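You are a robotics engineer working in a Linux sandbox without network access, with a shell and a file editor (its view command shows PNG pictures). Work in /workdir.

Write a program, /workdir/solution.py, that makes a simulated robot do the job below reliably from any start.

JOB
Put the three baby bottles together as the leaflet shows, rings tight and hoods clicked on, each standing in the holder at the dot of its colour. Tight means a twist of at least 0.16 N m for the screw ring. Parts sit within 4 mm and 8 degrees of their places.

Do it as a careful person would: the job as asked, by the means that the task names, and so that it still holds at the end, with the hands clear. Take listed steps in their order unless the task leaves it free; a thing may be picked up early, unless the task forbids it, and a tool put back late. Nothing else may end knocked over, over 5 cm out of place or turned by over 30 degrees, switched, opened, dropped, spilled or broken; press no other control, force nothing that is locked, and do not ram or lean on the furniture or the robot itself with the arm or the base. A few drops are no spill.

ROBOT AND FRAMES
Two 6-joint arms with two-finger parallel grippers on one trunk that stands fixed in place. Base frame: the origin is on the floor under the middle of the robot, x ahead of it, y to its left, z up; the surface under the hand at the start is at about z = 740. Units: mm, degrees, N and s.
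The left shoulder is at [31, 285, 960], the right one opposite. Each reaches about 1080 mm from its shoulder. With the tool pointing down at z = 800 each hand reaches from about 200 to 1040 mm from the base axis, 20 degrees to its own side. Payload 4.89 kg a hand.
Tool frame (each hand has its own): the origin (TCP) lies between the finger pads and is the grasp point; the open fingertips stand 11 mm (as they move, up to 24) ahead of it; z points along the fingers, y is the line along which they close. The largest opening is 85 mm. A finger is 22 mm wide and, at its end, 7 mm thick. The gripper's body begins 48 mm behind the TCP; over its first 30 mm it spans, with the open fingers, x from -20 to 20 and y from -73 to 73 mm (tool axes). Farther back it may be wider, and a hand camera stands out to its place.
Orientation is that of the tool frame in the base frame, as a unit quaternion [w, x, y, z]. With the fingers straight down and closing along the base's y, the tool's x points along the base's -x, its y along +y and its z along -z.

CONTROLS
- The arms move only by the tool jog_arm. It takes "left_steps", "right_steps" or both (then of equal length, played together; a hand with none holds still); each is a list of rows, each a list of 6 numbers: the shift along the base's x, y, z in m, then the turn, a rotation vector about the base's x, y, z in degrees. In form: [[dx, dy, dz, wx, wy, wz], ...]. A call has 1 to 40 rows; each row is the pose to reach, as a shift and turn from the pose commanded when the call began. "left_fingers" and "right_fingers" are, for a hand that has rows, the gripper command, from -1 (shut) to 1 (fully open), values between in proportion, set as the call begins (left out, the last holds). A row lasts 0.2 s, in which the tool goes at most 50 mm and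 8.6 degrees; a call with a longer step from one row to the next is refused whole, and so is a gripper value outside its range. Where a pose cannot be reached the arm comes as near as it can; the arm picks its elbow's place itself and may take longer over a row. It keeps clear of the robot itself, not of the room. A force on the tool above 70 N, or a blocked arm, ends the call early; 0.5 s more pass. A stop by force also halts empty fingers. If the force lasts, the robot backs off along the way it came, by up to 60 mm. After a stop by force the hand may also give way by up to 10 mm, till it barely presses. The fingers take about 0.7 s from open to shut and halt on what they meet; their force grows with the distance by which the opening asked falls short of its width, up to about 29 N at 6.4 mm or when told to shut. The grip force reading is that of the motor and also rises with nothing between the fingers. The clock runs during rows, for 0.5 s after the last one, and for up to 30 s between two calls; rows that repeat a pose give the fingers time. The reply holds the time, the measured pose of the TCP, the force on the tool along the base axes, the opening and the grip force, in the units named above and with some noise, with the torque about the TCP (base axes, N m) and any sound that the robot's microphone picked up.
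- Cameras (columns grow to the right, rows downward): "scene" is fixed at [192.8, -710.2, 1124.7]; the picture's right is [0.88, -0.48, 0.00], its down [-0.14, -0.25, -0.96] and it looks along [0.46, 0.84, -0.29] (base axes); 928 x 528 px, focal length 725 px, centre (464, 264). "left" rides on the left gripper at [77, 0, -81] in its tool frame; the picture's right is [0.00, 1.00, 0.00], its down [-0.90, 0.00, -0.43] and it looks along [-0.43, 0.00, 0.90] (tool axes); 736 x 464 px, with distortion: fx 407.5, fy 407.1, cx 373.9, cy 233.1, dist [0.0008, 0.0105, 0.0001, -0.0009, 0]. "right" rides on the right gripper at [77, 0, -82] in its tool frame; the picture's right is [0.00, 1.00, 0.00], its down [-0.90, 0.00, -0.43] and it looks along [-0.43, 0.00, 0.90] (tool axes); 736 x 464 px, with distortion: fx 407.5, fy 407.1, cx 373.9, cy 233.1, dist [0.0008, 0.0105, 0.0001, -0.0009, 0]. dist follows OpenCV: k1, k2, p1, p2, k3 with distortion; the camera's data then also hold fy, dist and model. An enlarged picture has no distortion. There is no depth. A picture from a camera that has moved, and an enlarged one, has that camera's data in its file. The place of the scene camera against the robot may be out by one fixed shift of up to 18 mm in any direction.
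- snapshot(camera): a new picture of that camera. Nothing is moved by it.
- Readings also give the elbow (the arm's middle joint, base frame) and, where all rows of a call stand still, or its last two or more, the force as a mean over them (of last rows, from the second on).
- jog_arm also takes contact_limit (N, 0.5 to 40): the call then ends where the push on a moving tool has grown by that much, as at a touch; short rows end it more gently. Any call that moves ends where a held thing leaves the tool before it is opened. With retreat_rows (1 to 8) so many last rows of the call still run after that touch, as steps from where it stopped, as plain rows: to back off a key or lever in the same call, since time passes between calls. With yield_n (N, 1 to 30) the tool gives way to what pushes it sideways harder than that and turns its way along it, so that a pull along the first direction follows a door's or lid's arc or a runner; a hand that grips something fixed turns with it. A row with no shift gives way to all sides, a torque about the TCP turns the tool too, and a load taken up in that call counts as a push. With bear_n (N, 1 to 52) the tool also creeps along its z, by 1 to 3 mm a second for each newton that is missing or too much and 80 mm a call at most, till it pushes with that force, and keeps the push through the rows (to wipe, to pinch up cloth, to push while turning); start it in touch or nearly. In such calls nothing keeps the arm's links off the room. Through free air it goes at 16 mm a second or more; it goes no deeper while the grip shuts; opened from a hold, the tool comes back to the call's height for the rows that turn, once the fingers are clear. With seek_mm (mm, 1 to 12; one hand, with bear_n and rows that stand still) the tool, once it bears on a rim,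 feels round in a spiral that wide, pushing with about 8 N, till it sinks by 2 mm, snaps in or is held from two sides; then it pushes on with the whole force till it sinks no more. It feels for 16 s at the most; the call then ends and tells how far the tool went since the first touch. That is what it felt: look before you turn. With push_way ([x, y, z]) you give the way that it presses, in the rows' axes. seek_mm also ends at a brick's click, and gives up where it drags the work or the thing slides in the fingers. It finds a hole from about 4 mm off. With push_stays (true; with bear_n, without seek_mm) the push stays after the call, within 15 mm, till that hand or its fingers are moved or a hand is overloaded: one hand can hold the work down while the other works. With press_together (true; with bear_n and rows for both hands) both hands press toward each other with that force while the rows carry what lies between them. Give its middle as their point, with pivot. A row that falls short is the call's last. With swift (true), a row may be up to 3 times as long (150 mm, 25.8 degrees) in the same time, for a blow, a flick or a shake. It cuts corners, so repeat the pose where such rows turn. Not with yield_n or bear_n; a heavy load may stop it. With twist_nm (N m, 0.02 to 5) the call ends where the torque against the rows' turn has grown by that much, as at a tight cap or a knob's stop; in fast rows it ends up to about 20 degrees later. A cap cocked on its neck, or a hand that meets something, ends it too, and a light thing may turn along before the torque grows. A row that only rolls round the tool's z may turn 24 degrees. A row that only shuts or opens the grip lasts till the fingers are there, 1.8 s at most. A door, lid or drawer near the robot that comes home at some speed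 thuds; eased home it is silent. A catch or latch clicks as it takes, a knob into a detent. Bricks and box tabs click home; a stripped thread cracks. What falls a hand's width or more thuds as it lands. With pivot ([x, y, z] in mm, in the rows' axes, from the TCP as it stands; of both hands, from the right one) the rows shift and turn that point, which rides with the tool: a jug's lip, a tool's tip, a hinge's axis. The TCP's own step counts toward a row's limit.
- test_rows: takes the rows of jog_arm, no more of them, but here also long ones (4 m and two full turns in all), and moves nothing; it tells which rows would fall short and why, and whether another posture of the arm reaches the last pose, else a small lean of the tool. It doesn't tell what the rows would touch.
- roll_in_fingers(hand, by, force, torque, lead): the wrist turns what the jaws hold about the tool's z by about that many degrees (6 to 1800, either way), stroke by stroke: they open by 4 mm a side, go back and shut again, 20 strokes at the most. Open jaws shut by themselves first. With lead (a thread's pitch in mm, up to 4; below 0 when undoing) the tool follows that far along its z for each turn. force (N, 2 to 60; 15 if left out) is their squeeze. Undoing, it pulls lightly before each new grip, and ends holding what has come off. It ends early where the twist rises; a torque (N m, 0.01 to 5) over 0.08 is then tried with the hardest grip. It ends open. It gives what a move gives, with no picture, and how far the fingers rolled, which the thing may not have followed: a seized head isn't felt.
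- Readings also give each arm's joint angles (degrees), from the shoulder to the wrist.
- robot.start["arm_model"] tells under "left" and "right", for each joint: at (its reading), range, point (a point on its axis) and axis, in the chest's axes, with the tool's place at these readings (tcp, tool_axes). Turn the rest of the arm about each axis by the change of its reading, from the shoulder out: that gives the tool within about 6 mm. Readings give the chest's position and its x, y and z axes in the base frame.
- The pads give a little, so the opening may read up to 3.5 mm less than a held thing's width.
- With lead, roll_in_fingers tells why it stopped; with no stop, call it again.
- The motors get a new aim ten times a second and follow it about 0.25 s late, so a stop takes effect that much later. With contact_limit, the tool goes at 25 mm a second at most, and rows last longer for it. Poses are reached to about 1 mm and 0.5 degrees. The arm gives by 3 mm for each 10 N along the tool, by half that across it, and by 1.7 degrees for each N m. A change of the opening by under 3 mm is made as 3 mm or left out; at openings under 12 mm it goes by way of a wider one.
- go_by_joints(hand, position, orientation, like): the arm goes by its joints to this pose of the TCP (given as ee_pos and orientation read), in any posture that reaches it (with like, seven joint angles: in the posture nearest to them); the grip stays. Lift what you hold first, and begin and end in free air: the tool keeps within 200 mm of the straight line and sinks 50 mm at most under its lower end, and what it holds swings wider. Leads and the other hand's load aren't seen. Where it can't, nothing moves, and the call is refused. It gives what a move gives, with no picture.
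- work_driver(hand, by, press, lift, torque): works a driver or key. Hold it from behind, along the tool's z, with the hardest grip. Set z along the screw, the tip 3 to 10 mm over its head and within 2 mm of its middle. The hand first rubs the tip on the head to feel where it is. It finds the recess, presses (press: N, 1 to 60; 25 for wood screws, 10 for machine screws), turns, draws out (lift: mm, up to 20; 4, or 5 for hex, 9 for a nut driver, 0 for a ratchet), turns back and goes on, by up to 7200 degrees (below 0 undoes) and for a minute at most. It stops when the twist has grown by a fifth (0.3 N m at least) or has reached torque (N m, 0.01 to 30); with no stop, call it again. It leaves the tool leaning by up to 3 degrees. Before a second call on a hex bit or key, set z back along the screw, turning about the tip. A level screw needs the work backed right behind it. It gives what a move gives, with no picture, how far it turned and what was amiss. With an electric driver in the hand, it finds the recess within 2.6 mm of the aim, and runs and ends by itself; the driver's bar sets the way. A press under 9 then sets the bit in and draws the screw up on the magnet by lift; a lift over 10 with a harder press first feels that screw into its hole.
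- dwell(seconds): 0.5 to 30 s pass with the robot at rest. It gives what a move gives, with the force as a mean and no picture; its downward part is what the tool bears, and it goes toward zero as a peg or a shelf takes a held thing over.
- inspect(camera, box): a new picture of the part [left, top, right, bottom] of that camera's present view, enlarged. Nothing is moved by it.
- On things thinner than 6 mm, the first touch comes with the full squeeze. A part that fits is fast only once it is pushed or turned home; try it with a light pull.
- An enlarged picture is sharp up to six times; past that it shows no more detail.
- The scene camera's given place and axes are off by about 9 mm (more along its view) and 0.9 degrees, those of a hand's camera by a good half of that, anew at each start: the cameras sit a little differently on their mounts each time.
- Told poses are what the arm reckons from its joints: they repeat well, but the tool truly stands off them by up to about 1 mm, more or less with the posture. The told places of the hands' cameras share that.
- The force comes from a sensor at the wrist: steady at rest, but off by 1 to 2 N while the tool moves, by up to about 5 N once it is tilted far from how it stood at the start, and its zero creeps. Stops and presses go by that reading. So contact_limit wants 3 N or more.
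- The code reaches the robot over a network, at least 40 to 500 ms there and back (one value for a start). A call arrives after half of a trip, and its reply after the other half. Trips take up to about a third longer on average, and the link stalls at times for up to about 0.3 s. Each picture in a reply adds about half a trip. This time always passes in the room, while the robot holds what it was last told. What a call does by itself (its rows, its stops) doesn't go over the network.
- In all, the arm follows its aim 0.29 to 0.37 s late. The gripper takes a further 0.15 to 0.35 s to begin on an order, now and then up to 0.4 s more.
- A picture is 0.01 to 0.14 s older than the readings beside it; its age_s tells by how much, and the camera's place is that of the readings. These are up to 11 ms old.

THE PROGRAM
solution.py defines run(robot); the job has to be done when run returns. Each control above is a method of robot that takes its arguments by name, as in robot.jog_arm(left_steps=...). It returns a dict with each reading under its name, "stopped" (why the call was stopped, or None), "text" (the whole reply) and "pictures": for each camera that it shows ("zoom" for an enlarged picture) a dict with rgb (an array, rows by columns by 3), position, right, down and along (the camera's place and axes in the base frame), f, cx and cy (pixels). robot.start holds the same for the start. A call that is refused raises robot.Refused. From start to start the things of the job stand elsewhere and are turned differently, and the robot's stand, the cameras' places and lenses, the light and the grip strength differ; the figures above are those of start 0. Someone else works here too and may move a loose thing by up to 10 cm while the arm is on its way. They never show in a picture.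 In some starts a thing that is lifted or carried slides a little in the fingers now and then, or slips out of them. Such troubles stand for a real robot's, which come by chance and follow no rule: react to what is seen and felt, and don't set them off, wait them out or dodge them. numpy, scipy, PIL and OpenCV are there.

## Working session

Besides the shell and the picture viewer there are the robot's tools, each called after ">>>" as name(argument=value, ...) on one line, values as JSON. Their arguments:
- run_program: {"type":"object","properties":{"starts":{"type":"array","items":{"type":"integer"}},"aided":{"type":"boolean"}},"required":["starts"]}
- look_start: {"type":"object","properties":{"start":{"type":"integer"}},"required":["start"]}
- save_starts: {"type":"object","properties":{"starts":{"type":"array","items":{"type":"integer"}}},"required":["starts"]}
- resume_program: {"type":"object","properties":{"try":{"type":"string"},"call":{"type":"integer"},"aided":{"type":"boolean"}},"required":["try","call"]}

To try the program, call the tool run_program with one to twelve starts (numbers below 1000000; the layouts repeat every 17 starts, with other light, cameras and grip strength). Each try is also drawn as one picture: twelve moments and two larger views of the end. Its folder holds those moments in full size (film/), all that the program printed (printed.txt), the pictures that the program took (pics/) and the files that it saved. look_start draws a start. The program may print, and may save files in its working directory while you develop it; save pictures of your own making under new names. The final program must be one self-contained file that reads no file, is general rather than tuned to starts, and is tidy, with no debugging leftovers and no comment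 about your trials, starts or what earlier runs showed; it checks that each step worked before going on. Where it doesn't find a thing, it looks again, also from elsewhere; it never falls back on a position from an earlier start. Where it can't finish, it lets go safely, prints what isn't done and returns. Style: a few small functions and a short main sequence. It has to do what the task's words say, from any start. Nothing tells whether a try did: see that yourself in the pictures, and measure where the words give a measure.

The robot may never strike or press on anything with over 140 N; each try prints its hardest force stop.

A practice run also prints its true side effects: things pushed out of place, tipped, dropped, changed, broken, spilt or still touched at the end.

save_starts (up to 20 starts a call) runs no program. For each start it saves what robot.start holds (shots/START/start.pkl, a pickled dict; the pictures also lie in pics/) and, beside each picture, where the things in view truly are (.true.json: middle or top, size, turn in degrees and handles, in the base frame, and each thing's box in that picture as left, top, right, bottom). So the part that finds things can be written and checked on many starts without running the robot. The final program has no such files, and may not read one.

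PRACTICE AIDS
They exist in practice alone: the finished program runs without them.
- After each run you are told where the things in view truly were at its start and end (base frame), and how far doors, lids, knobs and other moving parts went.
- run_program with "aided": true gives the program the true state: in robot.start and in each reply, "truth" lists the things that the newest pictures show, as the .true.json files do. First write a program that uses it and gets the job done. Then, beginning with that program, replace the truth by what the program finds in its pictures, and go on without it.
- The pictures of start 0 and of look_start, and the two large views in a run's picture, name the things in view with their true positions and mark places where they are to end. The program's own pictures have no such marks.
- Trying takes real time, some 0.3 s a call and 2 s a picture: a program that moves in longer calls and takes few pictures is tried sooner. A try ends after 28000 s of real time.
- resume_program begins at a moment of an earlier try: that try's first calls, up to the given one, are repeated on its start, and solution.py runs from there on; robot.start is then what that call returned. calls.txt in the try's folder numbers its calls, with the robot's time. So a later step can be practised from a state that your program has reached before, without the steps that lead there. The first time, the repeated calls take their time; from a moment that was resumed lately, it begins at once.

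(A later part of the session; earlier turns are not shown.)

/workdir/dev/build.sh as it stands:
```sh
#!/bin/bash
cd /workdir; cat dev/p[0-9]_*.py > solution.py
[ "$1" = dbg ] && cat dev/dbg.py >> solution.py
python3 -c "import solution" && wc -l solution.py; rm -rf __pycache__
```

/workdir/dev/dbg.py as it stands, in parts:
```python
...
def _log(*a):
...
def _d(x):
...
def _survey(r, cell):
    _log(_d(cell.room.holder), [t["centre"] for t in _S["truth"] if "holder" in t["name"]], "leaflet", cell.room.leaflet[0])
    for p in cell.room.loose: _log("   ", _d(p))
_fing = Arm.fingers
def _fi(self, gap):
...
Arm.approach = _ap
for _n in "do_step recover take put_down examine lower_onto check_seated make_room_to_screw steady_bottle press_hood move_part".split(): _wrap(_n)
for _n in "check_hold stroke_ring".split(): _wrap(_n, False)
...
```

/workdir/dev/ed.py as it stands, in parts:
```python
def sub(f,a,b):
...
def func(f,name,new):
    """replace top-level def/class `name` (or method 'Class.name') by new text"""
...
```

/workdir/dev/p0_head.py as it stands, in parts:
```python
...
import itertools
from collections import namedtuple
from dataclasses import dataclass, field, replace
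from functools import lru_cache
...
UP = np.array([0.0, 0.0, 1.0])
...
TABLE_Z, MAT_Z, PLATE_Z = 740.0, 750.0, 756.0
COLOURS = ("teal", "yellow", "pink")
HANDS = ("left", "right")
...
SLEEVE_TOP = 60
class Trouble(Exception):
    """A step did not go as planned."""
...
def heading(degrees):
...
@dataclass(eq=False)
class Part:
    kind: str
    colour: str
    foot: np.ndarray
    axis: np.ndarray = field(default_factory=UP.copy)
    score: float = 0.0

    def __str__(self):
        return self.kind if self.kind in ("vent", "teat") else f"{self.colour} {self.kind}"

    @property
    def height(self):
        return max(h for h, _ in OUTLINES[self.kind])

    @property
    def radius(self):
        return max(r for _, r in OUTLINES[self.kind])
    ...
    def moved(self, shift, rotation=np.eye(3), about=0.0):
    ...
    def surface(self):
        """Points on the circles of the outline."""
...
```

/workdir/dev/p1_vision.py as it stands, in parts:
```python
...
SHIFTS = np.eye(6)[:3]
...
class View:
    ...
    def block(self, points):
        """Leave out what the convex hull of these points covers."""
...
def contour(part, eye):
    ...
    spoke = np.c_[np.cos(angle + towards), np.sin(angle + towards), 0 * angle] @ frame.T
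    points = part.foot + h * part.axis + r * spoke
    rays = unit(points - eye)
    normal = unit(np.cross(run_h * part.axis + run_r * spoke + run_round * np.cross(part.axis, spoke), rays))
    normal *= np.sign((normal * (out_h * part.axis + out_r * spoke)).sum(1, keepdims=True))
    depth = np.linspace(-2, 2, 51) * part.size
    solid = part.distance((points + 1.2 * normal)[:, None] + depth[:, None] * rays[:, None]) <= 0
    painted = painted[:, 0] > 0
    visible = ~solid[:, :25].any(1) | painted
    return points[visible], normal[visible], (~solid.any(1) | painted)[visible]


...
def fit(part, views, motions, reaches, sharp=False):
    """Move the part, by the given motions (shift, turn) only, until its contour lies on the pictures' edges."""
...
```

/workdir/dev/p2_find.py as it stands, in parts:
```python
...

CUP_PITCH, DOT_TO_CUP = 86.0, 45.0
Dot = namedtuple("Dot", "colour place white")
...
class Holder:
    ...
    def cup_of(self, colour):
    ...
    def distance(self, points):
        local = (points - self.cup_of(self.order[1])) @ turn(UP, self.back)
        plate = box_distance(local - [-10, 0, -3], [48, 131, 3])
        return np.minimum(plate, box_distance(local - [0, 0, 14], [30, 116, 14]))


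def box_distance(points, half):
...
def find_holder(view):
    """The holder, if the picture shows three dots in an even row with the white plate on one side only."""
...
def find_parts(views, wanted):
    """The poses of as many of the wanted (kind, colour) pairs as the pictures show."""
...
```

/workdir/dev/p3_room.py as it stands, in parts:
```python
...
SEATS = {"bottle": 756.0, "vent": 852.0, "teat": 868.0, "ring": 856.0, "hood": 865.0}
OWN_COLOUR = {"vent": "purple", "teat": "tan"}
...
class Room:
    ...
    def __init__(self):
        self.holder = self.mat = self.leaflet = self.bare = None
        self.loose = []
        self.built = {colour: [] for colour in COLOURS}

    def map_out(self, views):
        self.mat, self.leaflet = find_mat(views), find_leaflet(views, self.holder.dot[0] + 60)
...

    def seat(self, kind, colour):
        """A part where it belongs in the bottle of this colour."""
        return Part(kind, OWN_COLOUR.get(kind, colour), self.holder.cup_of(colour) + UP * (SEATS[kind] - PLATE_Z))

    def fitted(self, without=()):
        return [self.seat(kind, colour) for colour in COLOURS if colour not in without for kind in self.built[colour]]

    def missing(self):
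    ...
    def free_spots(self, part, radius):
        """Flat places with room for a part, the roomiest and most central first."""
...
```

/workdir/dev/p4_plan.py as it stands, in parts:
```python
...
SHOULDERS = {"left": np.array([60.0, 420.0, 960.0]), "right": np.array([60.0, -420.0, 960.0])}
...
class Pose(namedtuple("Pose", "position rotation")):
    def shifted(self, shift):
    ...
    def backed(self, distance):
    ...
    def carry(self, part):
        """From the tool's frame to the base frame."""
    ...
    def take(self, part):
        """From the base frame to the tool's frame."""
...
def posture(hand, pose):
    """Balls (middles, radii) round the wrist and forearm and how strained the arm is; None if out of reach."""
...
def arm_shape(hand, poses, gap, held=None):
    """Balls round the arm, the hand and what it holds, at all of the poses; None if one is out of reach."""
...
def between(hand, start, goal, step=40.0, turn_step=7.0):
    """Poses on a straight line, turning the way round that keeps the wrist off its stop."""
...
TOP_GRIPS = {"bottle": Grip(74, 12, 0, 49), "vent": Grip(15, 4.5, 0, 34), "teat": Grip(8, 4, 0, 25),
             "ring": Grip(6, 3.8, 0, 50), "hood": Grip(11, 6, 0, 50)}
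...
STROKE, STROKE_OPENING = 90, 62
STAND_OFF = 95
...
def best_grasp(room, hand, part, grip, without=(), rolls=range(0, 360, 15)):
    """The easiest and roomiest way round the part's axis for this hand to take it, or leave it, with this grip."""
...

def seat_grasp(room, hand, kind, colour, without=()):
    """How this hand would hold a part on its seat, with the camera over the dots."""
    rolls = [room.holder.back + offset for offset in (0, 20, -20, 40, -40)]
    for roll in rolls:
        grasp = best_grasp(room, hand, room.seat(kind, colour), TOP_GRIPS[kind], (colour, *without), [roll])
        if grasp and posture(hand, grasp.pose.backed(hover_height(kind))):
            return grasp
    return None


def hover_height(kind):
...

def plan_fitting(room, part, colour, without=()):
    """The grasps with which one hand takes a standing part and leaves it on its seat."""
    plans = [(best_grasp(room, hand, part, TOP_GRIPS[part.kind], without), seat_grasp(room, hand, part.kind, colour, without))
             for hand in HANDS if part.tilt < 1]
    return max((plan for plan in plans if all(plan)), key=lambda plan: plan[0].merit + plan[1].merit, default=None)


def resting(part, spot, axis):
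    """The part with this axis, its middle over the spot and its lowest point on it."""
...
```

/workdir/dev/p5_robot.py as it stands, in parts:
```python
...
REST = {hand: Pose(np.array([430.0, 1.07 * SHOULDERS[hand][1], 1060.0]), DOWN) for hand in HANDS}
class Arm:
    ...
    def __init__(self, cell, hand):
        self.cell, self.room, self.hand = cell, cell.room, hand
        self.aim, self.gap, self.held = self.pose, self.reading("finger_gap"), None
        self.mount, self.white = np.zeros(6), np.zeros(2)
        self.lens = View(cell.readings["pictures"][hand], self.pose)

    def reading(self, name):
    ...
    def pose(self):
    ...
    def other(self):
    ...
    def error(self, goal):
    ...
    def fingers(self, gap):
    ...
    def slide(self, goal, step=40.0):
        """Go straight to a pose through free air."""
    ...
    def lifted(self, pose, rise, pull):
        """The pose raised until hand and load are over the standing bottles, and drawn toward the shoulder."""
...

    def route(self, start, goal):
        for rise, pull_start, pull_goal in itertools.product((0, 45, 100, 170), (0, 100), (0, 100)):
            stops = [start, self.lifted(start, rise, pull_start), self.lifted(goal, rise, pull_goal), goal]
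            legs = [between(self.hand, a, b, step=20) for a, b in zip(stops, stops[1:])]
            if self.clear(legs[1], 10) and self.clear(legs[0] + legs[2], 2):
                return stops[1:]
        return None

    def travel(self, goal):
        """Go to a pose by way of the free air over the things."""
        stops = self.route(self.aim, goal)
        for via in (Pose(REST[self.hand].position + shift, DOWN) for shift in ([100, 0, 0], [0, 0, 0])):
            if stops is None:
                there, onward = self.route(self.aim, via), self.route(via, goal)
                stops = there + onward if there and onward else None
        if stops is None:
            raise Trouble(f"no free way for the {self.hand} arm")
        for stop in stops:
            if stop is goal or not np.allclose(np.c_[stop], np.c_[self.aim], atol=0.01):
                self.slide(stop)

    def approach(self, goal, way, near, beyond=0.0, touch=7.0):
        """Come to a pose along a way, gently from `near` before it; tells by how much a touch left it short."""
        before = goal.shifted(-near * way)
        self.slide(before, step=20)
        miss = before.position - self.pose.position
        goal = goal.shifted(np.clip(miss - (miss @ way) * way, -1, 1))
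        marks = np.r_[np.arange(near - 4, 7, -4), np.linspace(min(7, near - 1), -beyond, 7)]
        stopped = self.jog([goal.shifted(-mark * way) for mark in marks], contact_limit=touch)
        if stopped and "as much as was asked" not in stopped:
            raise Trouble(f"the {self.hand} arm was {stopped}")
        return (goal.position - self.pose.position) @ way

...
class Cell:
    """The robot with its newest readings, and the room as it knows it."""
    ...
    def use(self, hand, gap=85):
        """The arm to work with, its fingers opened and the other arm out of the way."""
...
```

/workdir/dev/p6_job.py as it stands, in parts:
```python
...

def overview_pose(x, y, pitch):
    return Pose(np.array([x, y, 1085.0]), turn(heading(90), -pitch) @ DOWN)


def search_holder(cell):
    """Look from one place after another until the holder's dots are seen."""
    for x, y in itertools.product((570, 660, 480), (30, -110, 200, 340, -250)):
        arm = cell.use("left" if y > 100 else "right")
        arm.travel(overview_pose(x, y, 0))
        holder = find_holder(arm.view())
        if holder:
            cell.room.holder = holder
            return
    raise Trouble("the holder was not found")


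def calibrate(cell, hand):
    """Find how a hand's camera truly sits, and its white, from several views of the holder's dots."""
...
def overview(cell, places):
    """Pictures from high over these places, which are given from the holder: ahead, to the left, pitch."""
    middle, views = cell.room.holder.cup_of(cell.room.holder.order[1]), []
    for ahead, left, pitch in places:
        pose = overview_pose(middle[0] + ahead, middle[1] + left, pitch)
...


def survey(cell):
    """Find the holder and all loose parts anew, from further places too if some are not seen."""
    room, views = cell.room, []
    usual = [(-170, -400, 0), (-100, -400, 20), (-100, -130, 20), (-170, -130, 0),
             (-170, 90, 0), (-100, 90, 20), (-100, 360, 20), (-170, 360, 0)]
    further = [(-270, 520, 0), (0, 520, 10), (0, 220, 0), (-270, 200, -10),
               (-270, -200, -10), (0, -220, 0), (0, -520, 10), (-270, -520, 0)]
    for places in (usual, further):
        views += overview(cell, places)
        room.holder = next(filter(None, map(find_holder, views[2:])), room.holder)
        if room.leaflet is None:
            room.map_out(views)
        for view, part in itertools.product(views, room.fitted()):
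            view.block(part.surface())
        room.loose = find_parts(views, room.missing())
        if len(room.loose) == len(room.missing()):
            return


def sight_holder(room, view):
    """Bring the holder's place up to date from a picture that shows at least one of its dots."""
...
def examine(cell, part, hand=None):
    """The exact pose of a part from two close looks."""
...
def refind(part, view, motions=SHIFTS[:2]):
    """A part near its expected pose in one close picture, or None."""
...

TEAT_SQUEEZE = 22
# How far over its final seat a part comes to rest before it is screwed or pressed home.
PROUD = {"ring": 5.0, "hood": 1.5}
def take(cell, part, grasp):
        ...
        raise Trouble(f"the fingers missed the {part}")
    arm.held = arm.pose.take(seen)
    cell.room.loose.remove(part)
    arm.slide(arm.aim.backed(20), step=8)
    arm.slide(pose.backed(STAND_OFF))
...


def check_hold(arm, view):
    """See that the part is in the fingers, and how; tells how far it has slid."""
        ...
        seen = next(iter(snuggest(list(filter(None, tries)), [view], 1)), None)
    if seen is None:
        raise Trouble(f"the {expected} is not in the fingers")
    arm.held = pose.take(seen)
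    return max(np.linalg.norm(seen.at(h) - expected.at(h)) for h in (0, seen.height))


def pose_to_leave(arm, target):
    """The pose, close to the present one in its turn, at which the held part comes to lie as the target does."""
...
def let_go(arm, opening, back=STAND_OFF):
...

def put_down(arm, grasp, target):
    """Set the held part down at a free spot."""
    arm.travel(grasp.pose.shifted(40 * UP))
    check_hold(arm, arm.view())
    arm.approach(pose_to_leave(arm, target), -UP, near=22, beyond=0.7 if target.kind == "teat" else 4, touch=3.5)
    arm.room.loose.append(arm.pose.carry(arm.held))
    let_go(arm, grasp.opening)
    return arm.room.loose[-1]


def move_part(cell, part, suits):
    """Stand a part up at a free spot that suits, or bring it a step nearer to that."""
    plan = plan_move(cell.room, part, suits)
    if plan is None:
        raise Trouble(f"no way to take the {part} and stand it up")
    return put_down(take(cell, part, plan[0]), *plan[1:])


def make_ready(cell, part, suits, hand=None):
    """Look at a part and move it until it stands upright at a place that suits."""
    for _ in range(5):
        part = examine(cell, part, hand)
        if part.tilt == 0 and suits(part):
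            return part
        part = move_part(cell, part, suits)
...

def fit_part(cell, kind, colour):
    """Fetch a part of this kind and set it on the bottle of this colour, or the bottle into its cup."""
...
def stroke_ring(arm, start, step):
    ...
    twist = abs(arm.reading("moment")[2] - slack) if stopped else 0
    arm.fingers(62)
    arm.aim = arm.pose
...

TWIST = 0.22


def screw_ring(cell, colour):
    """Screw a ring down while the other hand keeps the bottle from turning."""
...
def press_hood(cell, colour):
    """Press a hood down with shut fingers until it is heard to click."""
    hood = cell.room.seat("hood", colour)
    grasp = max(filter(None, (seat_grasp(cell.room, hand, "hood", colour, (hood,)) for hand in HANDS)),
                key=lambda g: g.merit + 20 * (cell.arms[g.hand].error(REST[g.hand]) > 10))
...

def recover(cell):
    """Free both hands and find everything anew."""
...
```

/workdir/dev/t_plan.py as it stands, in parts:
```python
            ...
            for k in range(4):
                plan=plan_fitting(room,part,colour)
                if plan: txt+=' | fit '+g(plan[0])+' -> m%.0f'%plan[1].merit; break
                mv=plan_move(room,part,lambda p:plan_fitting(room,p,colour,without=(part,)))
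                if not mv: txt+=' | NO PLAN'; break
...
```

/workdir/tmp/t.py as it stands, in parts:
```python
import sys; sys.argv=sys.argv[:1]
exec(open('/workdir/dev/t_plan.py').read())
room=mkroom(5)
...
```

View /workdir/tmp/a.jpg

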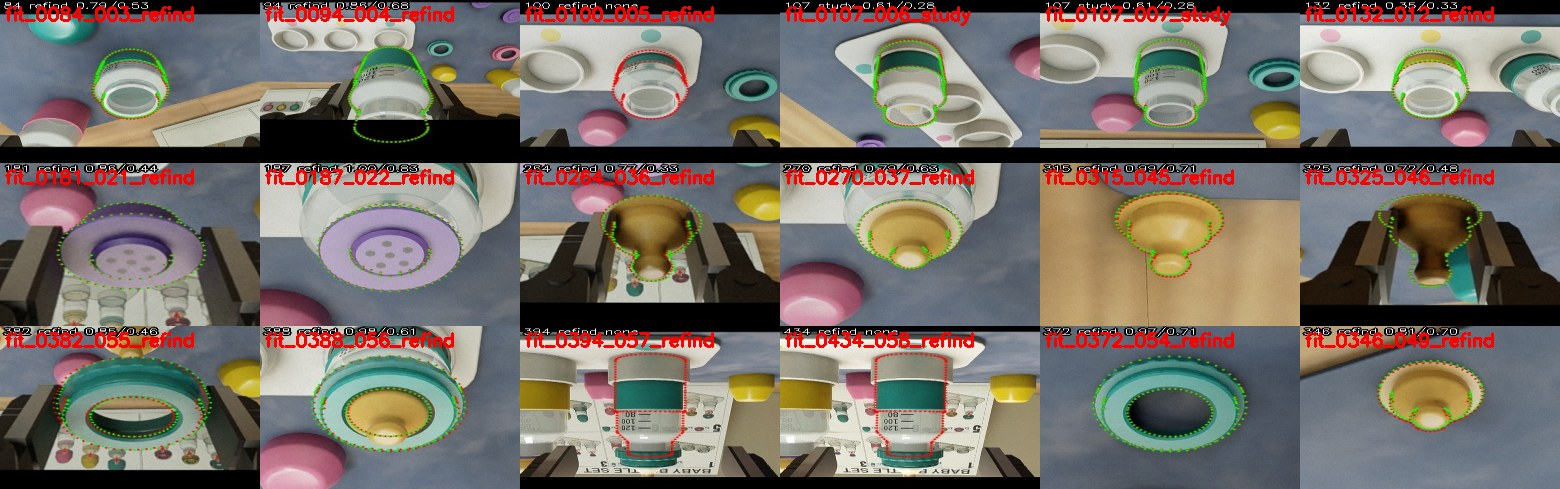

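```bash
cd /workdir; python3 - <<'E'
import sys; sys.path.insert(0,'dev')
from ed import *
sub('p0_head.py','''    score: float = 0.0

    def __str__''','''    score: float = 0.0
    shows: tuple = (-np.inf, np.inf)

    def __str__''')
sub('p0_head.py','''class Part:
''','''class Part:
    """A part at a pose, how well pictures agree with that, and between which of its heights they can show it."""
''')
sub('p1_vision.py','''    visible = ~solid[:, :25].any(1) | painted
''','''    visible = (~solid[:, :25].any(1) | painted) & (h[:, 0] > part.shows[0]) & (h[:, 0] < part.shows[1])
''')
func('p3_room.py','Room.seat','''
    def seat(self, kind, colour):
        """A part where it belongs in the bottle of this colour."""
        part = Part(kind, OWN_COLOUR.get(kind, colour), self.holder.cup_of(colour) + UP * (SEATS[kind] - PLATE_Z))
        return replace(part, shows=(CUP_DEPTH + 2, SLEEVE_TOP + 1)) if kind == "bottle" else part
''')
sub('p2_find.py','CUP_PITCH, DOT_TO_CUP = 86.0, 45.0','CUP_PITCH, CUP_DEPTH, DOT_TO_CUP = 86.0, 28.0, 45.0')
sub('p2_find.py','box_distance(local - [0, 0, 14], [30, 116, 14])','box_distance(local, [30, CUP_PITCH + 30, CUP_DEPTH])')
sub('p3_room.py','''        self.built = {colour: [] for colour in COLOURS}
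''','''        self.built = {colour: [] for colour in COLOURS}
        self.finished = set()
''')
func('p6_job.py','lower_onto','''
def lower_onto(arm, kind, colour, hover):
    """Lower the held part until it rests on its seat; where it catches early, look again and try to the sides."""
    for shift in [0, 0] + [1.5 * heading(a) for a in (0, 180, 90, 270)]:
        arm.travel(hover)
        view = arm.view()
        check_hold(arm, view)
        view.block(arm.pose.carry(arm.held).surface())
        sight_holder(arm.room, view)
        seat = arm.room.seat(kind, colour).moved(PROUD.get(kind, 0) * UP)
        goal = pose_to_leave(arm, seat).shifted(shift)
        if arm.approach(goal, -UP, near=48, beyond=0.5 if kind == "teat" else 3, touch=4.5) < 3.2:
            return seat
        arm.slide(arm.aim.shifted(50 * UP))
    raise Trouble(f"the {seat} would not go onto its seat")
''')
func('p6_job.py','check_seated','''
def off_seat(cell, arm, seat):
    """None if a part is seen to sit straight on its seat, else the part as it lies there."""
    seen = refind(seat, arm.view(seat))
    if seen and np.linalg.norm(seen.foot - seat.foot) < 2.5:
        return None
    seen = examine(cell, replace(seat, shows=(seat.shows[0], np.inf)), arm.hand)
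    return seen if np.linalg.norm(seen.middle - seat.middle) > 3.2 or seen.tilt > 6 else None
''')
func('p6_job.py','fit_part','''
def choose_part(room, kind, colour):
    """Of the loose parts that fit, one that stands well and near."""
    seat = room.seat(kind, colour)
    fitting = [part for part in room.loose if (part.kind, part.colour) == (seat.kind, seat.colour)]
    if not fitting:
        raise Trouble(f"no {seat} is to be seen")
    return min(fitting, key=lambda part: part.tilt + np.linalg.norm((part.foot - seat.foot)[:2]) / 10)


def fit_part(cell, kind, colour):
    """Fetch a part of this kind and set it on the bottle of this colour, or the bottle into its cup."""
    room = cell.room
    for _ in range(3):
        part = make_ready(cell, choose_part(room, kind, colour), lambda part: plan_fitting(room, part, colour))
        pick, leave = plan_fitting(room, part, colour)
        arm = take(cell, part, pick)
        cell.sounds = ""
        seat = lower_onto(arm, kind, colour, leave.pose.backed(hover_height(kind)))
        let_go(arm, leave.opening)
        askew = off_seat(cell, arm, seat)
        if askew is None:
            room.built[colour].append(kind)
            return
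        room.loose.append(askew)
    raise Trouble(f"the {seat} does not sit right")
''')
func('p6_job.py','make_ready','''
def make_ready(cell, part, suits):
    """Look at a part and move it until it stands upright at a place that suits."""
    for _ in range(5):
        part = examine(cell, part, min(HANDS, key=lambda hand: np.linalg.norm(part.foot - SHOULDERS[hand])))
        if part.tilt == 0 and suits(part):
            return part
        part = move_part(cell, part, suits)
    raise Trouble(f"the {part} would not stand")
''')
func('p4_plan.py','plan_fitting','''
def plan_fitting(room, part, colour):
    """The grasps with which one hand, the nearer if it can, takes a standing part and leaves it on its seat."""
    for hand in sorted(HANDS, key=lambda hand: np.linalg.norm(part.foot - SHOULDERS[hand])):
        plan = best_grasp(room, hand, part, TOP_GRIPS[part.kind]), seat_grasp(room, hand, part.kind, colour)
        if all(plan):
            return plan
    return None
''')
func('p4_plan.py','seat_grasp','''
def seat_grasp(room, hand, kind, colour):
    """How this hand would hold a part on its seat, with the camera over the dots."""
    for offset in (0, 20, -20, 40, -40):
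        grasp = best_grasp(room, hand, room.seat(kind, colour), TOP_GRIPS[kind], (colour,), [room.holder.back + offset])
        if grasp and posture(hand, grasp.pose.backed(hover_height(kind))):
            return grasp
    return None
''')
sub('p6_job.py','seat_grasp(cell.room, hand, "hood", colour, (hood,))','seat_grasp(cell.room, hand, "hood", colour)')
sub('t_plan.py','plan_fitting(room,p,colour,without=(part,))','plan_fitting(room,p,colour)')
sub('t_plan.py','plan=plan_fitting(room,part,colour)','plan=part.tilt==0 and plan_fitting(room,part,colour)')
sub('dbg.py','check_seated','off_seat')
E
grep -n "def plan_move" -A28 dev/p4_plan.py | head -5
```

```text
205:def plan_move(room, part, suits, without=(), may_lie=True):
206-    """How to stand a part up at a free spot that suits, or else to lay it so that this can be done next.
207-
208-    Gives the grasp that takes it, the one that leaves it, and the part as it is left.
209-    """
```

```bash
cd /workdir; python3 - <<'E'
import sys; sys.path.insert(0,'dev')
from ed import *
sub('p5_robot.py','''        self.aim, self.gap, self.held = self.pose, self.reading("finger_gap"), None
''','''        self.aim, self.gap = self.pose, self.reading("finger_gap")
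        self.held, self.grip, self.among_things = None, None, False
''')
func('p5_robot.py','Arm.clear','''
    def clearance(self, poses):
        others = arm_shape(self.other.hand, [self.other.aim], self.other.gap)
        return clearance(self.room, self.hand, poses, self.gap, self.held, others=others)
''')
func('p5_robot.py','Arm.route','''
    def route(self, start, goal):
        """Stops on a free way: up, across and down."""
        least = min(2, self.clearance([start]) - 1)
        for rise, pull_start, pull_goal in itertools.product((0, 45, 100, 170), (0, 100), (0, 100)):
            stops = [start, self.lifted(start, rise, pull_start), self.lifted(goal, rise, pull_goal), goal]
            up, across, down = (between(self.hand, a, b, step=20) for a, b in zip(stops, stops[1:]))
            if self.clearance(across) > 10 and self.clearance(up) >= least and self.clearance(down) > 2:
                return stops[1:]
        return None
''')
sub('p5_robot.py','''            raise Trouble(f"no free way for the {self.hand} arm")
''','''            raise Trouble(f"no free way for the {self.hand} arm")
        self.among_things = False
''')
sub('p5_robot.py','''        before = goal.shifted(-near * way)
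''','''        before, self.among_things = goal.shifted(-near * way), True
''')
sub('p6_job.py','''    arm.held = arm.pose.take(seen)
    cell.room.loose.remove(part)
''','''    arm.held, arm.grip = arm.pose.take(seen), grasp.grip
    cell.room.loose.remove(part)
''')
func('p6_job.py','let_go','''
def let_go(arm, opening):
    arm.fingers(opening)
    arm.held, arm.aim, arm.among_things = None, arm.pose, False
    arm.slide(arm.aim.backed(20), step=8)
    arm.slide(arm.aim.backed(STAND_OFF - 20))
''')
func('p6_job.py','put_down','''
def put_down(arm, grasp, target):
    """Set the held part down at a free spot."""
    arm.travel(grasp.pose.shifted(60 * UP))
    check_hold(arm, arm.view())
    beyond = 0.7 if target.kind == "teat" else 4
    if arm.approach(pose_to_leave(arm, target), -UP, near=50, beyond=beyond, touch=3.5) > 8:
        arm.slide(arm.aim.shifted(40 * UP))
        raise Trouble(f"something is in the way of the {target}")
    arm.room.loose.append(arm.pose.carry(arm.held))
    let_go(arm, grasp.opening)
    return arm.room.loose[-1]


def put_away(arm):
    """Set the held part down at the first spot that proves free."""
    part = arm.pose.carry(arm.held)
    for spot in arm.room.free_spots(part, part.size)[:8]:
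        target = resting(part, spot, UP if part.tilt < 45 else part.axis)
        grasp = best_grasp(arm.room, arm.hand, target, arm.grip)
        if grasp and arm.held:
            with suppress(Trouble):
                put_down(arm, grasp, target)
''')
sub('p0_head.py','from dataclasses','from contextlib import suppress\nfrom dataclasses')
sub('p6_job.py','''    if seen is None:
        raise Trouble(f"the {expected} is not in the fingers")
''','''    if seen is None:
        raise Trouble(f"the {expected} is not seen in the fingers")
''')
func('p6_job.py','survey','''
def survey(cell):
    """Find the holder, what still sits in it and all loose parts, from further places too if some are not seen."""
    room, views = cell.room, overview(cell, OVERVIEW)
    room.holder = next(filter(None, map(find_holder, views[2:] + views[:2])), None) or search_holder(cell)
    if room.leaflet is None:
        room.map_out(views)
    for colour, kinds in room.built.items():
        while kinds and fit(room.seat(kinds[-1], colour), views, SHIFTS, (5, 4, 3)).score < 0.25:
            room.finished.discard((kinds.pop(), colour))
    for places in ([], FURTHER):
        views += overview(cell, places)
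        for view, part in itertools.product(views, room.fitted()):
            view.block(part.surface())
        room.loose = find_parts(views, room.missing())
        if len(room.loose) == len(room.missing()):
            return
''')
func('p6_job.py','search_holder','''
def search_holder(cell):
    """Look from one place after another until the holder's dots are seen."""
    for x, y in itertools.product((570, 660, 480), (30, -110, 200, 340, -250)):
        arm = cell.use("left" if y > 100 else "right")
        arm.travel(overview_pose(x, y, 0))
        holder = find_holder(arm.view())
        if holder:
            return holder
    raise Trouble("the holder was not found")
''')
sub('p6_job.py','''def overview_pose(''','''# Places to look from: so far ahead and to the left of the holder, and pitched so far.
OVERVIEW = [(-170, -400, 0), (-100, -400, 20), (-100, -130, 20), (-170, -130, 0),
            (-170, 90, 0), (-100, 90, 20), (-100, 360, 20), (-170, 360, 0)]
FURTHER = [(-270, 520, 0), (0, 520, 10), (0, 220, 0), (-270, 200, -10),
           (-270, -200, -10), (0, -220, 0), (0, -520, 10), (-270, -520, 0)]


def overview_pose(''')
sub('p6_job.py','''    """Pictures from high over these places, which are given from the holder: ahead, to the left, pitch."""''','''    """Pictures from high over these places."""''')
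s=open('dev/p6_job.py').read()
i=s.index('def recover(')
s=s[:i]+'''# ---------------------------------------------------------------- the job

def clear_hands(cell):
    """Set down what is held, let go, and take both hands out of the way."""
    for arm in sorted(cell.arms.values(), key=lambda arm: -arm.aim.position[2]):
        if arm.held and arm.reading("finger_gap") > TEAT_SQUEEZE + 0.7:
            put_away(arm)
        if arm.among_things or arm.held:
            let_go(arm, min(85, arm.reading("finger_gap") + 12))
        if arm.error(REST[arm.hand]) > 10:
            arm.travel(REST[arm.hand])


def get_ready(cell):
    cell.room.holder = search_holder(cell)
    for hand in HANDS[::-1]:
        calibrate(cell, hand)
    survey(cell)


def do_step(cell, kind, colour):
    """One step of the leaflet on one bottle."""
    if kind not in cell.room.built[colour]:
        fit_part(cell, kind, colour)
    if kind == "ring":
        screw_ring(cell, colour)
    if kind == "hood":
        press_hood(cell, colour)
    cell.room.finished.add((kind, colour))


def open_steps(room):
    return [(kind, colour) for kind in SEATS for colour in COLOURS if (kind, colour) not in room.finished]


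def assemble(cell):
    """Work through the leaflet. After any trouble, look round anew; a bottle that keeps giving trouble is left."""
    troubles, in_order = Counter(), True
    while steps := [step for step in open_steps(cell.room) if troubles[step[1]] < PATIENCE]:
        try:
            if not in_order:
                clear_hands(cell)
                survey(cell)
            do_step(cell, *steps[0])
            in_order = True
        except Trouble as trouble:
            print(f"The {steps[0][1]} bottle, at its {steps[0][0]}: {trouble}; looking again.")
            troubles[steps[0][1]] += 1
            in_order = False


def attempt(action, cell, times):
    for _ in range(times):
        try:
            action(cell)
            return True
        except Trouble as trouble:
            print(f"Trouble: {trouble}.")
    return False


def run(robot):
    cell = Cell(robot)
    if attempt(get_ready, cell, 3):
        assemble(cell)
    attempt(clear_hands, cell, 2)
    undone = [f"{kind} ({colour})" for kind, colour in open_steps(cell.room)]
    print("Not done: " + ", ".join(undone) if undone else "All three bottles are put together.")
'''
s=s.replace('''TWIST = 0.22


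''','').replace('''TEAT_SQUEEZE = 22
''','''TEAT_SQUEEZE, TWIST, PATIENCE = 22, 0.22, 9
''').replace('arm.fingers(62)','arm.fingers(STROKE_OPENING)')
open('dev/p6_job.py','w').write(s)
sub('p0_head.py','import namedtuple','import Counter, namedtuple')
sub('dbg.py','do_step recover','do_step clear_hands put_away')
sub('dbg.py','''    for p in cell.room.loose: _log("   ", _d(p))''','''    for p in cell.room.loose: _log("   ", _d(p))
    _log("built", cell.room.built)''')
E
dev/build.sh dbg
```

```text
1594 solution.py
```

>>> run_program(starts=[8,0,5,3], aided=true)

```text
start 8: the program ran to its end; ended at 1858 s after 1207 calls; force stops 0; side effects: none; picture: runs/015_start8/film.png
truly, at the start (base frame, mm): bottle holder middle [677.0, 151.0, 767.0], turned -92.0 degrees; baby bottle middle [767.0, -32.0, 805.0], turned -98.0 degrees; vent insert middle [633.0, 441.0, 760.0], turned -130.0 degrees; bottle teat middle [609.0, -87.0, 768.0], turned -146.0 degrees; baby bottle middle [825.0, 473.0, 805.0], turned 52.0 degrees; vent insert middle [562.0, 99.0, 760.0], turned -99.0 degrees; bottle teat middle [550.0, -212.0, 763.0], turned 133.0 degrees; baby bottle middle [801.0, -129.0, 805.0], turned -43.0 degrees; vent insert middle [596.0, 383.0, 760.0], turned 132.0 degrees; bottle teat middle [538.0, -97.0, 768.0], turned -158.0 degrees; screw ring middle [722.0, 333.0, 759.0], turned -115.0 degrees; bottle hood middle [688.0, -49.0, 772.0], turned -92.0 degrees; screw ring middle [614.0, -167.0, 759.0], turned 178.0 degrees; bottle hood middle [804.0, 346.0, 772.0], turned -92.0 degrees; screw ring middle [741.0, 462.0, 759.0], turned -123.0 degrees; bottle hood middle [789.0, 185.0, 772.0], turned 83.0 degrees
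truly, at the end (base frame, mm): bottle holder middle [678.0, 151.0, 767.0], turned -92.0 degrees; baby bottle middle [691.0, 237.0, 811.0], turned -70.0 degrees; bottle teat middle [692.0, 237.0, 886.0], turned -118.0 degrees; baby bottle middle [688.0, 151.0, 811.0], turned 35.0 degrees; bottle teat middle [685.0, 64.0, 886.0], turned -137.0 degrees; baby bottle middle [685.0, 64.0, 811.0], turned -60.0 degrees; bottle teat middle [688.0, 152.0, 886.0], turned -174.0 degrees; screw ring middle [691.0, 237.0, 870.0], turned -133.0 degrees; bottle hood middle [688.0, -49.0, 772.0], turned -92.0 degrees; screw ring middle [688.0, 151.0, 870.0], turned 161.0 degrees; bottle hood middle [804.0, 346.0, 772.0], turned -92.0 degrees; screw ring middle [685.0, 64.0, 865.0], turned 50.0 degrees; bottle hood middle [685.0, 64.0, 888.0], turned 18.0 degrees; enamel tray middle [565.0, -655.0, 754.0], turned -90.0 degrees
 refind <pink hood [788.9 185.5 750. ] t0 s1.00 [err [-0.1  0.5  0.5] true tilt 0]> 
1182 1818.8      approach left [788.9 185.5 776.1] short -0.3 off [-0.3  0.1 -0.3] F [-1.   0.3 -1.1]
1183 1820.8      fingers left 0 -> 46.1 26.2 F [-0.5  0.4 -1.2]
1185 1823.6   = take left 
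1185 1823.6   lower_onto left hood pink P[686.   63.4 986.1]
1189 1828.7     = refind <pink hood [685.3  65.6 960.2] t0 s0.59 [err [-0.8  2.6  0.7] true tilt 0]> 
1189 1828.7     = refind <pink hood [688.5  64.1 957.3] t8 s0.77 [err [-0.6  1.2 -2.4] true tilt 0]> 
1189 1828.7     = refind <pink hood [688.5  64.  956.7] t6 s0.76 [err [ 0.2  1.1 -2.9] true tilt 0]> 
1189 1828.7     = refind <pink hood [688.3  64.  956.7] t5 s0.79 [err [ 0.5  1.1 -2.9] true tilt 0]> 
1189 1828.7     = refind <pink hood [688.3  64.  956.5] t4 s0.78 [err [ 0.8  1.1 -3.1] true tilt 0]> 
1189 1828.7     = refind <pink hood [688.3  64.  956.6] t4 s0.78 [err [ 0.7  1.1 -3. ] true tilt 0]> 
1189 1828.7     = refind <pink hood [688.3  64.1 957.9] t9 s0.73 [err [-1.2  1.2 -1.8] true tilt 0]> 
1189 1828.7     = refind <pink hood [688.3  63.9 955.5] t1 s0.88 [err [ 1.9  0.9 -4. ] true tilt 0]> 
1189 1828.7     = refind <pink hood [691.7  64.1 948.1] t0 s0.58 [err [  5.5   1.1 -11.4] true tilt 0]> 
1189 1828.7     = refind <pink hood [688.5  64.  957. ] t7 s0.76 [err [-0.1  1.1 -2.7] true tilt 0]> 
1189 1828.7    = check_hold 4.35 
1189 1828.7    = sight_holder None 
1189 1828.7        H[688.  150.9 756. ] -2.16
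1191 1834.8      approach left [684.5  64.3 896.1] short -2.5 off [ 0.2  0.5 -2.5] F [ 0.1  0.2 -0.1]
1191 1834.8   = lower_onto <pink hood [684.8  65.  866.5] t0 s0.00 [err [ 0.8 -0.  -2. ] true tilt 4]> 
1194 1839.0   off_seat  left <pink hood [684.8  65.  866.5] t0 s0.00 [err [0.8 1.  0. ] true tilt 0]>
1195 1839.0    = refind <pink hood [684.1  65.  866.5] t0 s0.97 [err [0.1 1.  0. ] true tilt 0]> 
1195 1839.0   press_hood  pink
1196 1840.9      fingers left 0 -> 0.0 21.8 F [ 0.3  0.3 -2.1]
1200 1846.4      * stopped in row 7 (left hand): the force on the tool changed by as much as was asked; the commanded pose now li [] [684.9  64.8 935.6] F [0.  0.6 0.1]
1200 1846.4      approach left [684.8  65.  934.5] short 1.1 off [ 0.1 -0.2  1.1] F [0.  0.6 0.1]
1201 1848.8      *  ['heard: snap'] [686.   64.1 933.4] F [-1.8  1.9 28.1]
1202 1849.7  clear_hands 
1203 1851.0     fingers left 12.0 -> 12.1 0.1 F [-0.1  0.4 -1.7]
Not done: ring (teal), ring (yellow), hood (teal), hood (yellow)
1207 1858.4  END cpu 76

start 0: the program ran to its end; ended at 4967 s after 2662 calls; force stops 0; side effects: none; picture: runs/015_start0/film.png
truly, at the start (base frame, mm): bottle holder middle [626.0, 90.0, 767.0], turned -90.0 degrees; baby bottle middle [770.0, -86.0, 805.0], turned -132.0 degrees; vent insert middle [756.0, 453.0, 750.0], turned -101.0 degrees; bottle teat middle [479.0, -213.0, 764.0], turned 156.0 degrees; baby bottle middle [902.0, 424.0, 766.0], turned -90.0 degrees; vent insert middle [477.0, 364.0, 755.0], turned -49.0 degrees; bottle teat middle [524.0, -3.0, 768.0], turned -111.0 degrees; baby bottle middle [783.0, -192.0, 805.0], turned -153.0 degrees; vent insert middle [523.0, 183.0, 760.0], turned 25.0 degrees; bottle teat middle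 [710.0, -273.0, 764.0], turned -101.0 degrees; screw ring middle [672.0, 305.0, 759.0], turned -52.0 degrees; bottle hood middle [663.0, -91.0, 772.0], turned 25.0 degrees; screw ring middle [595.0, -195.0, 759.0], turned 28.0 degrees; bottle hood middle [745.0, 290.0, 772.0], turned -90.0 degrees; screw ring middle [652.0, 394.0, 759.0], turned -104.0 degrees; bottle hood middle [755.0, 170.0, 772.0], turned 81.0 degrees
truly, at the end (base frame, mm): bottle holder middle [627.0, 91.0, 767.0], turned -90.0 degrees; baby bottle middle [636.0, 177.0, 811.0], turned -147.0 degrees; vent insert middle [636.0, 4.0, 862.0], turned -117.0 degrees; bottle teat middle [637.0, 177.0, 886.0], turned 160.0 degrees; baby bottle middle [636.0, 91.0, 811.0], turned -105.0 degrees; bottle teat middle [726.0, -179.0, 760.0], turned 86.0 degrees; baby bottle middle [636.0, 5.0, 811.0], turned -153.0 degrees; bottle teat middle [637.0, 92.0, 886.0], turned -10.0 degrees; screw ring middle [636.0, 177.0, 865.0], turned 136.0 degrees; bottle hood middle [636.0, 177.0, 888.0], turned -36.0 degrees; screw ring middle [636.0, 91.0, 870.0], turned 13.0 degrees; bottle hood middle [745.0, 290.0, 772.0], turned -90.0 degrees; screw ring middle [652.0, 394.0, 759.0], turned -104.0 degrees; bottle hood middle [755.0, 170.0, 772.0], turned 81.0 degrees; cross handle middle [515.0, 695.0, 748.0], turned -70.0 degrees; enamel tray middle [515.0, -705.0, 754.0], turned -90.0 degrees
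5      fingers right 0 -> 46.0 28.0 F [-0.5  0.3  2.7]
2640 4926.7   = take right 
2640 4926.7   lower_onto right hood teal P[637.2 176.8 986.1]
2644 4932.2     = refind <teal hood [636.3 178.  959.7] t0 s0.70 [err [0.5 1.  0.2] true tilt 0]> 
2644 4932.2     = refind <teal hood [637.5 177.2 959.9] t5 s0.71 [err [-0.3  0.1  0.4] true tilt 0]> 
2644 4932.2     = refind <teal hood [637.3 177.2 959.1] t1 s0.70 [err [ 0.9  0.1 -0.4] true tilt 0]> 
2644 4932.2     = refind <teal hood [637.3 177.2 959.2] t1 s0.70 [err [ 0.7  0.2 -0.3] true tilt 0]> 
2644 4932.2     = refind <teal hood [637.3 177.1 958.7] t0 s0.71 [err [ 1.3  0.1 -0.8] true tilt 0]> 
2644 4932.2     = refind <teal hood [637.3 177.1 958.8] t0 s0.70 [err [ 1.2  0.1 -0.7] true tilt 0]> 
2644 4932.2     = refind <teal hood [637.3 177.2 959.5] t2 s0.71 [err [ 0.5  0.2 -0.1] true tilt 0]> 
2644 4932.2     = refind <teal hood [637.3 177.2 958.7] t0 s0.70 [err [ 1.3  0.1 -0.8] true tilt 0]> 
2644 4932.2     = refind <teal hood [637.1 177.3 957.9] t3 s0.68 [err [ 2.2  0.2 -1.6] true tilt 0]> 
2644 4932.2     = refind <teal hood [637.1 177.  957.6] t4 s0.74 [err [ 2.6 -0.1 -2. ] true tilt 0]> 
2644 4932.2    = check_hold 1.52 
2644 4932.2    = sight_holder None 
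2644 4932.2        H[637.3  91.  756. ] -0.11
2646 4939.5      * stopped in row 17 (right hand): the force on the tool changed by as much as was asked; the commanded pose now  [] [638.  176.2 892.7] F [-0.7  0.7  3.7]
2646 4939.5      approach right [637.6 176.1 893.1] short -0.4 off [ 0.4  0.1 -0.4] F [-0.7  0.7  3.7]
2646 4939.5   = lower_onto <teal hood [637.4 177.  866.5] t0 s0.00 [err [ 0.4  1.  -1. ] true tilt 3]> 
2649 4944.4   off_seat  right <teal hood [637.4 177.  866.5] t0 s0.00 [err [ 1.4 -0.   0. ] true tilt 0]>
2650 4944.4    = refind <teal hood [636.5 177.1 866.5] t0 s0.95 [err [0.5 0.1 0. ] true tilt 0]> 
2650 4944.4   press_hood  teal
2651 4946.8      fingers right 0 -> 0.0 22.3 F [-0.5  0.6  1.2]
2655 4953.0      * stopped in row 7 (right hand): the force on the tool changed by as much as was asked; the commanded pose now l [] [636.9 177.3 934.9] F [-0.1  0.6  3.6]
2655 4953.0      approach right [637.4 177.  934.5] short 0.4 off [-0.5  0.3  0.4] F [-0.1  0.6  3.6]
2656 4955.5      *  ['heard: snap'] [638.  178.  933.3] F [-1.8 -0.4 28.8]
2657 4956.6  clear_hands 
2658 4958.1     fingers right 12.0 -> 12.1 0.0 F [-1.1  0.5  2.2]
Not done: teat (pink), ring (yellow), ring (pink), hood (yellow), hood (pink)
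2662 4967.2  END cpu 253

start 5: the program ran to its end; ended at 2816 s after 1715 calls; force stops 0; side effects: none; picture: runs/015_start5/film.png
truly, at the start (base frame, mm): bottle holder middle [676.0, 140.0, 767.0], turned -90.0 degrees; baby bottle middle [784.0, -38.0, 805.0], turned 14.0 degrees; vent insert middle [561.0, 239.0, 760.0], turned 162.0 degrees; bottle teat middle [597.0, 1.0, 768.0], turned -86.0 degrees; baby bottle middle [944.0, 378.0, 766.0], turned 92.0 degrees; vent insert middle [528.0, 455.0, 755.0], turned 11.0 degrees; bottle teat middle [616.0, -150.0, 768.0], turned -128.0 degrees; baby bottle middle [772.0, -182.0, 805.0], turned 87.0 degrees; vent insert middle [563.0, 326.0, 760.0], turned -177.0 degrees; bottle teat middle [568.0, -221.0, 764.0], turned -7.0 degrees; screw ring middle [687.0, 350.0, 759.0], turned -169.0 degrees; bottle hood middle [695.0, -60.0, 772.0], turned -90.0 degrees; screw ring middle [660.0, -217.0, 757.0], turned 6.0 degrees; bottle hood middle [805.0, 369.0, 772.0], turned -91.0 degrees; screw ring middle [676.0, 482.0, 759.0], turned -9.0 degrees; bottle hood middle [835.0, 230.0, 772.0], turned -123.0 degrees
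truly, at the end (base frame, mm): bottle holder middle [676.0, 140.0, 767.0], turned -90.0 degrees; baby bottle middle [686.0, 227.0, 811.0], turned 43.0 degrees; bottle teat middle [686.0, 226.0, 886.0], turned -75.0 degrees; baby bottle middle [685.0, 140.0, 811.0], turned -166.0 degrees; vent insert middle [687.0, 54.0, 862.0], turned -14.0 degrees; bottle teat middle [607.0, 114.0, 760.0], turned -118.0 degrees; baby bottle middle [686.0, 54.0, 811.0], turned 72.0 degrees; vent insert middle [686.0, 140.0, 862.0], turned -176.0 degrees; bottle teat middle [617.0, 91.0, 760.0], turned 119.0 degrees; screw ring middle [686.0, 227.0, 865.0], turned 16.0 degrees; bottle hood middle [686.0, 227.0, 888.0], turned -61.0 degrees; screw ring middle [660.0, -218.0, 757.0], turned 6.0 degrees; bottle hood middle [805.0, 369.0, 772.0], turned -92.0 degrees; screw ring middle [676.0, 482.0, 759.0], turned -10.0 degrees; bottle hood middle [835.0, 230.0, 772.0], turned -123.0 degrees; enamel tray middle [565.0, -655.0, 754.0], turned -90.0 degrees
err [ 0.2 -1.   0.5] true tilt 0]> 
1690 2775.4      approach left [695.2 -61.  776.1] short 0.7 off [ 0.4 -0.5  0.7] F [-0.2  0.4  0.3]
1691 2777.6      fingers left 0 -> 45.5 35.9 F [-0.1  0.1  0.3]
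1693 2780.5   = take left 
1693 2780.5   lower_onto left hood teal P[686.6 225.2 986.1]
1697 2785.5     = refind <teal hood [685.6 223.4 960.3] t0 s0.78 [err [ 0.5 -2.6 -0.2] true tilt 0]> 
1697 2785.5     = refind <teal hood [686.6 224.1 959.8] t4 s0.81 [err [ 0.2 -1.9 -0.7] true tilt 0]> 
1697 2785.5     = refind <teal hood [685.9 224.  957.4] t6 s0.79 [err [ 3.  -2.  -3.2] true tilt 0]> 
1697 2785.5     = refind <teal hood [686.6 224.2 959.9] t3 s0.82 [err [ 0.3 -1.8 -0.7] true tilt 0]> 
1697 2785.5     = refind <teal hood [686.5 224.1 958.7] t0 s0.80 [err [ 1.4 -1.9 -1.8] true tilt 0]> 
1697 2785.5     = refind <teal hood [685.5 224.7 957.2] t8 s0.81 [err [ 3.6 -1.3 -3.5] true tilt 0]> 
1697 2785.5     = refind <teal hood [686.8 224.3 959.5] t4 s0.81 [err [ 0.4 -1.7 -1. ] true tilt 0]> 
1697 2785.5     = refind <teal hood [686.4 224.  958.3] t1 s0.78 [err [ 1.8 -2.  -2.2] true tilt 0]> 
1697 2785.5     = refind <teal hood [686.5 224.1 958.8] t1 s0.80 [err [ 1.3 -1.9 -1.7] true tilt 0]> 
1697 2785.5     = refind <teal hood [686.3 224.  958.2] t2 s0.78 [err [ 2.  -2.  -2.3] true tilt 0]> 
1697 2785.5    = check_hold 3.14 
1697 2785.5    = sight_holder None 
1697 2785.5        H[686.6 139.7 756. ] -0.08
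1699 2792.2      approach left [685.9 226.8 894.6] short -2.2 off [ 0.3  0.  -2.2] F [ 0.1 -0.2  1. ]
1699 2792.2   = lower_onto <teal hood [686.7 225.7 866.5] t0 s0.00 [err [ 1.7 -1.3  0. ] true tilt 2]> 
1702 2796.5   off_seat  left <teal hood [686.7 225.7 866.5] t0 s0.00 [err [ 0.7 -1.3  0. ] true tilt 0]>
1703 2796.5    = refind <teal hood [686.2 226.4 866.5] t0 s0.94 [err [ 0.2 -0.6  0. ] true tilt 0]> 
1703 2796.5   press_hood  teal
1704 2798.6      fingers left 0 -> 0.0 27.7 F [ 0.   0.7 -0.5]
1708 2804.4      * stopped in row 7 (left hand): the force on the tool changed by as much as was asked; the commanded pose now li [] [687.3 225.8 935.7] F [-0.2  0.2  1. ]
1708 2804.4      approach left [686.7 225.7 934.5] short 1.2 off [0.6 0.1 1.2] F [-0.2  0.2  1. ]
1709 2806.8      *  ['heard: snap'] [687.6 225.4 933.6] F [-0.8  0.8 29.1]
1710 2807.7  clear_hands 
1711 2809.1     fingers left 12.0 -> 12.0 0.1 F [ 0.   0.9 -0.5]
Not done: vent (yellow), teat (yellow), teat (pink), ring (yellow), ring (pink), hood (yellow), hood (pink)
1715 2815.9  END cpu 287

start 3: the program ran to its end; ended at 2090 s after 1300 calls; force stops 0; side effects: none; picture: runs/015_start3/film.png
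truly, at the start (base frame, mm): bottle holder middle [728.0, 110.0, 767.0], turned 13.0 degrees; baby bottle middle [835.0, -61.0, 805.0], turned 4.0 degrees; vent insert middle [585.0, 313.0, 760.0], turned 119.0 degrees; bottle teat middle [641.0, -9.0, 768.0], turned 60.0 degrees; baby bottle middle [953.0, 471.0, 766.0], turned 99.0 degrees; vent insert middle [549.0, 169.0, 760.0], turned 132.0 degrees; bottle teat middle [650.0, -80.0, 768.0], turned 172.0 degrees; baby bottle middle [836.0, -170.0, 805.0], turned -62.0 degrees; vent insert middle [778.0, 441.0, 760.0], turned 45.0 degrees; bottle teat middle [564.0, -21.0, 768.0], turned 164.0 degrees; screw ring middle [676.0, 296.0, 759.0], turned -3.0 degrees; bottle hood middle [729.0, -84.0, 772.0], turned -114.0 degrees; screw ring middle [679.0, -201.0, 759.0], turned -166.0 degrees; bottle hood middle [827.0, 326.0, 772.0], turned 39.0 degrees; screw ring middle [672.0, 452.0, 759.0], turned -159.0 degrees; bottle hood middle [775.0, 230.0, 772.0], turned 92.0 degrees
truly, at the end (base frame, mm): bottle holder middle [727.0, 110.0, 767.0], turned 13.0 degrees; baby bottle middle [641.0, 99.0, 811.0], turned 92.0 degrees; bottle teat middle [641.0, 99.0, 886.0], turned 133.0 degrees; baby bottle middle [724.0, 119.0, 811.0], turned 179.0 degrees; bottle teat middle [809.0, 138.0, 886.0], turned -47.0 degrees; baby bottle middle [809.0, 138.0, 811.0], turned 54.0 degrees; screw ring middle [641.0, 99.0, 870.0], turned 91.0 degrees; bottle hood middle [729.0, -84.0, 772.0], turned -114.0 degrees; screw ring middle [724.0, 119.0, 865.0], turned 109.0 degrees; bottle hood middle [724.0, 119.0, 888.0], turned 144.0 degrees; screw ring middle [809.0, 138.0, 865.0], turned 115.0 degrees; bottle hood middle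 [809.0, 138.0, 888.0], turned -151.0 degrees; enamel tray middle [565.0, -655.0, 754.0], turned -90.0 degrees
.5] F [-0.5 -0.6  0.7]
1266 2039.7      approach left [809.2 140.  892.5] short 6.0 off [ 0.4 -0.8  6. ] F [-0.5 -0.6  0.7]
1270 2043.1     = refind <pink hood [807.4 141.9 960.4] t0 s0.95 [err [-0.5  1.  -0.1] true tilt 0]> 
1270 2043.1    = check_hold 0.46 
1270 2043.1    = sight_holder None 
1270 2043.1        H[723.7 120.2 756. ] -256.59
1272 2048.4      * stopped in row 15 (left hand): the force on the tool changed by as much as was asked; the commanded pose now l [] [806.7 139.7 898.8] F [ 0.4 -0.8  1.4]
1272 2048.4      approach left [806.2 139.6 892.5] short 6.3 off [0.5 0.1 6.3] F [ 0.4 -0.8  1.4]
1276 2051.8     = refind <pink hood [807.  140.2 960.1] t0 s0.96 [err [ 0.   0.3 -0.4] true tilt 0]> 
1276 2051.8    = check_hold 0.25 
1276 2051.8    = sight_holder None 
1276 2051.8        H[723.8 120.1 756. ] -256.60
1278 2057.0      * stopped in row 14 (left hand): the force on the tool changed by as much as was asked; the commanded pose now l [] [807.6 140.9 899.7] F [ 0.1 -0.1  0.6]
1278 2057.0      approach left [807.7 141.2 892.5] short 7.2 off [-0.1 -0.3  7.2] F [ 0.1 -0.1  0.6]
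1282 2060.4     = refind <pink hood [806.7 141.1 960. ] t0 s0.97 [err [-0.3  0.3 -0.5] true tilt 0]> 
1282 2060.4    = check_hold 0.49 
1282 2060.4    = sight_holder None 
1282 2060.4        H[723.8 120.4 756. ] -256.61
1284 2066.4      * stopped in row 17 (left hand): the force on the tool changed by as much as was asked; the commanded pose now l [] [807.9 138.  892.1] F [-0.2 -0.4  1.3]
1284 2066.4      approach left [807.6 138.  892.5] short -0.4 off [ 0.3 -0.  -0.4] F [-0.2 -0.4  1.3]
1284 2066.4   = lower_onto <pink hood [807.5 140.3 866.5] t0 s0.00 [err [-0.5  2.3  0. ] true tilt 0]> 
1287 2070.4   off_seat  left <pink hood [807.5 140.3 866.5] t0 s0.00 [err [-0.5  2.3  0. ] true tilt 0]>
1288 2070.4    = refind <pink hood [807.8 138.1 866.5] t0 s0.96 [err [-0.2  0.1  0. ] true tilt 0]> 
1288 2070.4   press_hood  pink
1289 2072.2      fingers left 0 -> 0.0 23.5 F [ 0.3 -0.8  0.2]
1293 2077.8      * stopped in row 7 (left hand): the force on the tool changed by as much as was asked; the commanded pose now li [] [807.8 140.6 935.1] F [ 0.1 -1.1  1.3]
1293 2077.8      approach left [807.5 140.3 934.5] short 0.6 off [0.3 0.3 0.6] F [ 0.1 -1.1  1.3]
1294 2080.1      *  ['heard: snap'] [808.2 139.9 933.2] F [-0.2  1.1 27.6]
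1295 2081.1  clear_hands 
1296 2082.3     fingers left 12.0 -> 12.0 0.1 F [-0.1 -0.6 -0.1]
Not done: ring (teal), hood (teal)
1300 2090.0  END cpu 90
```

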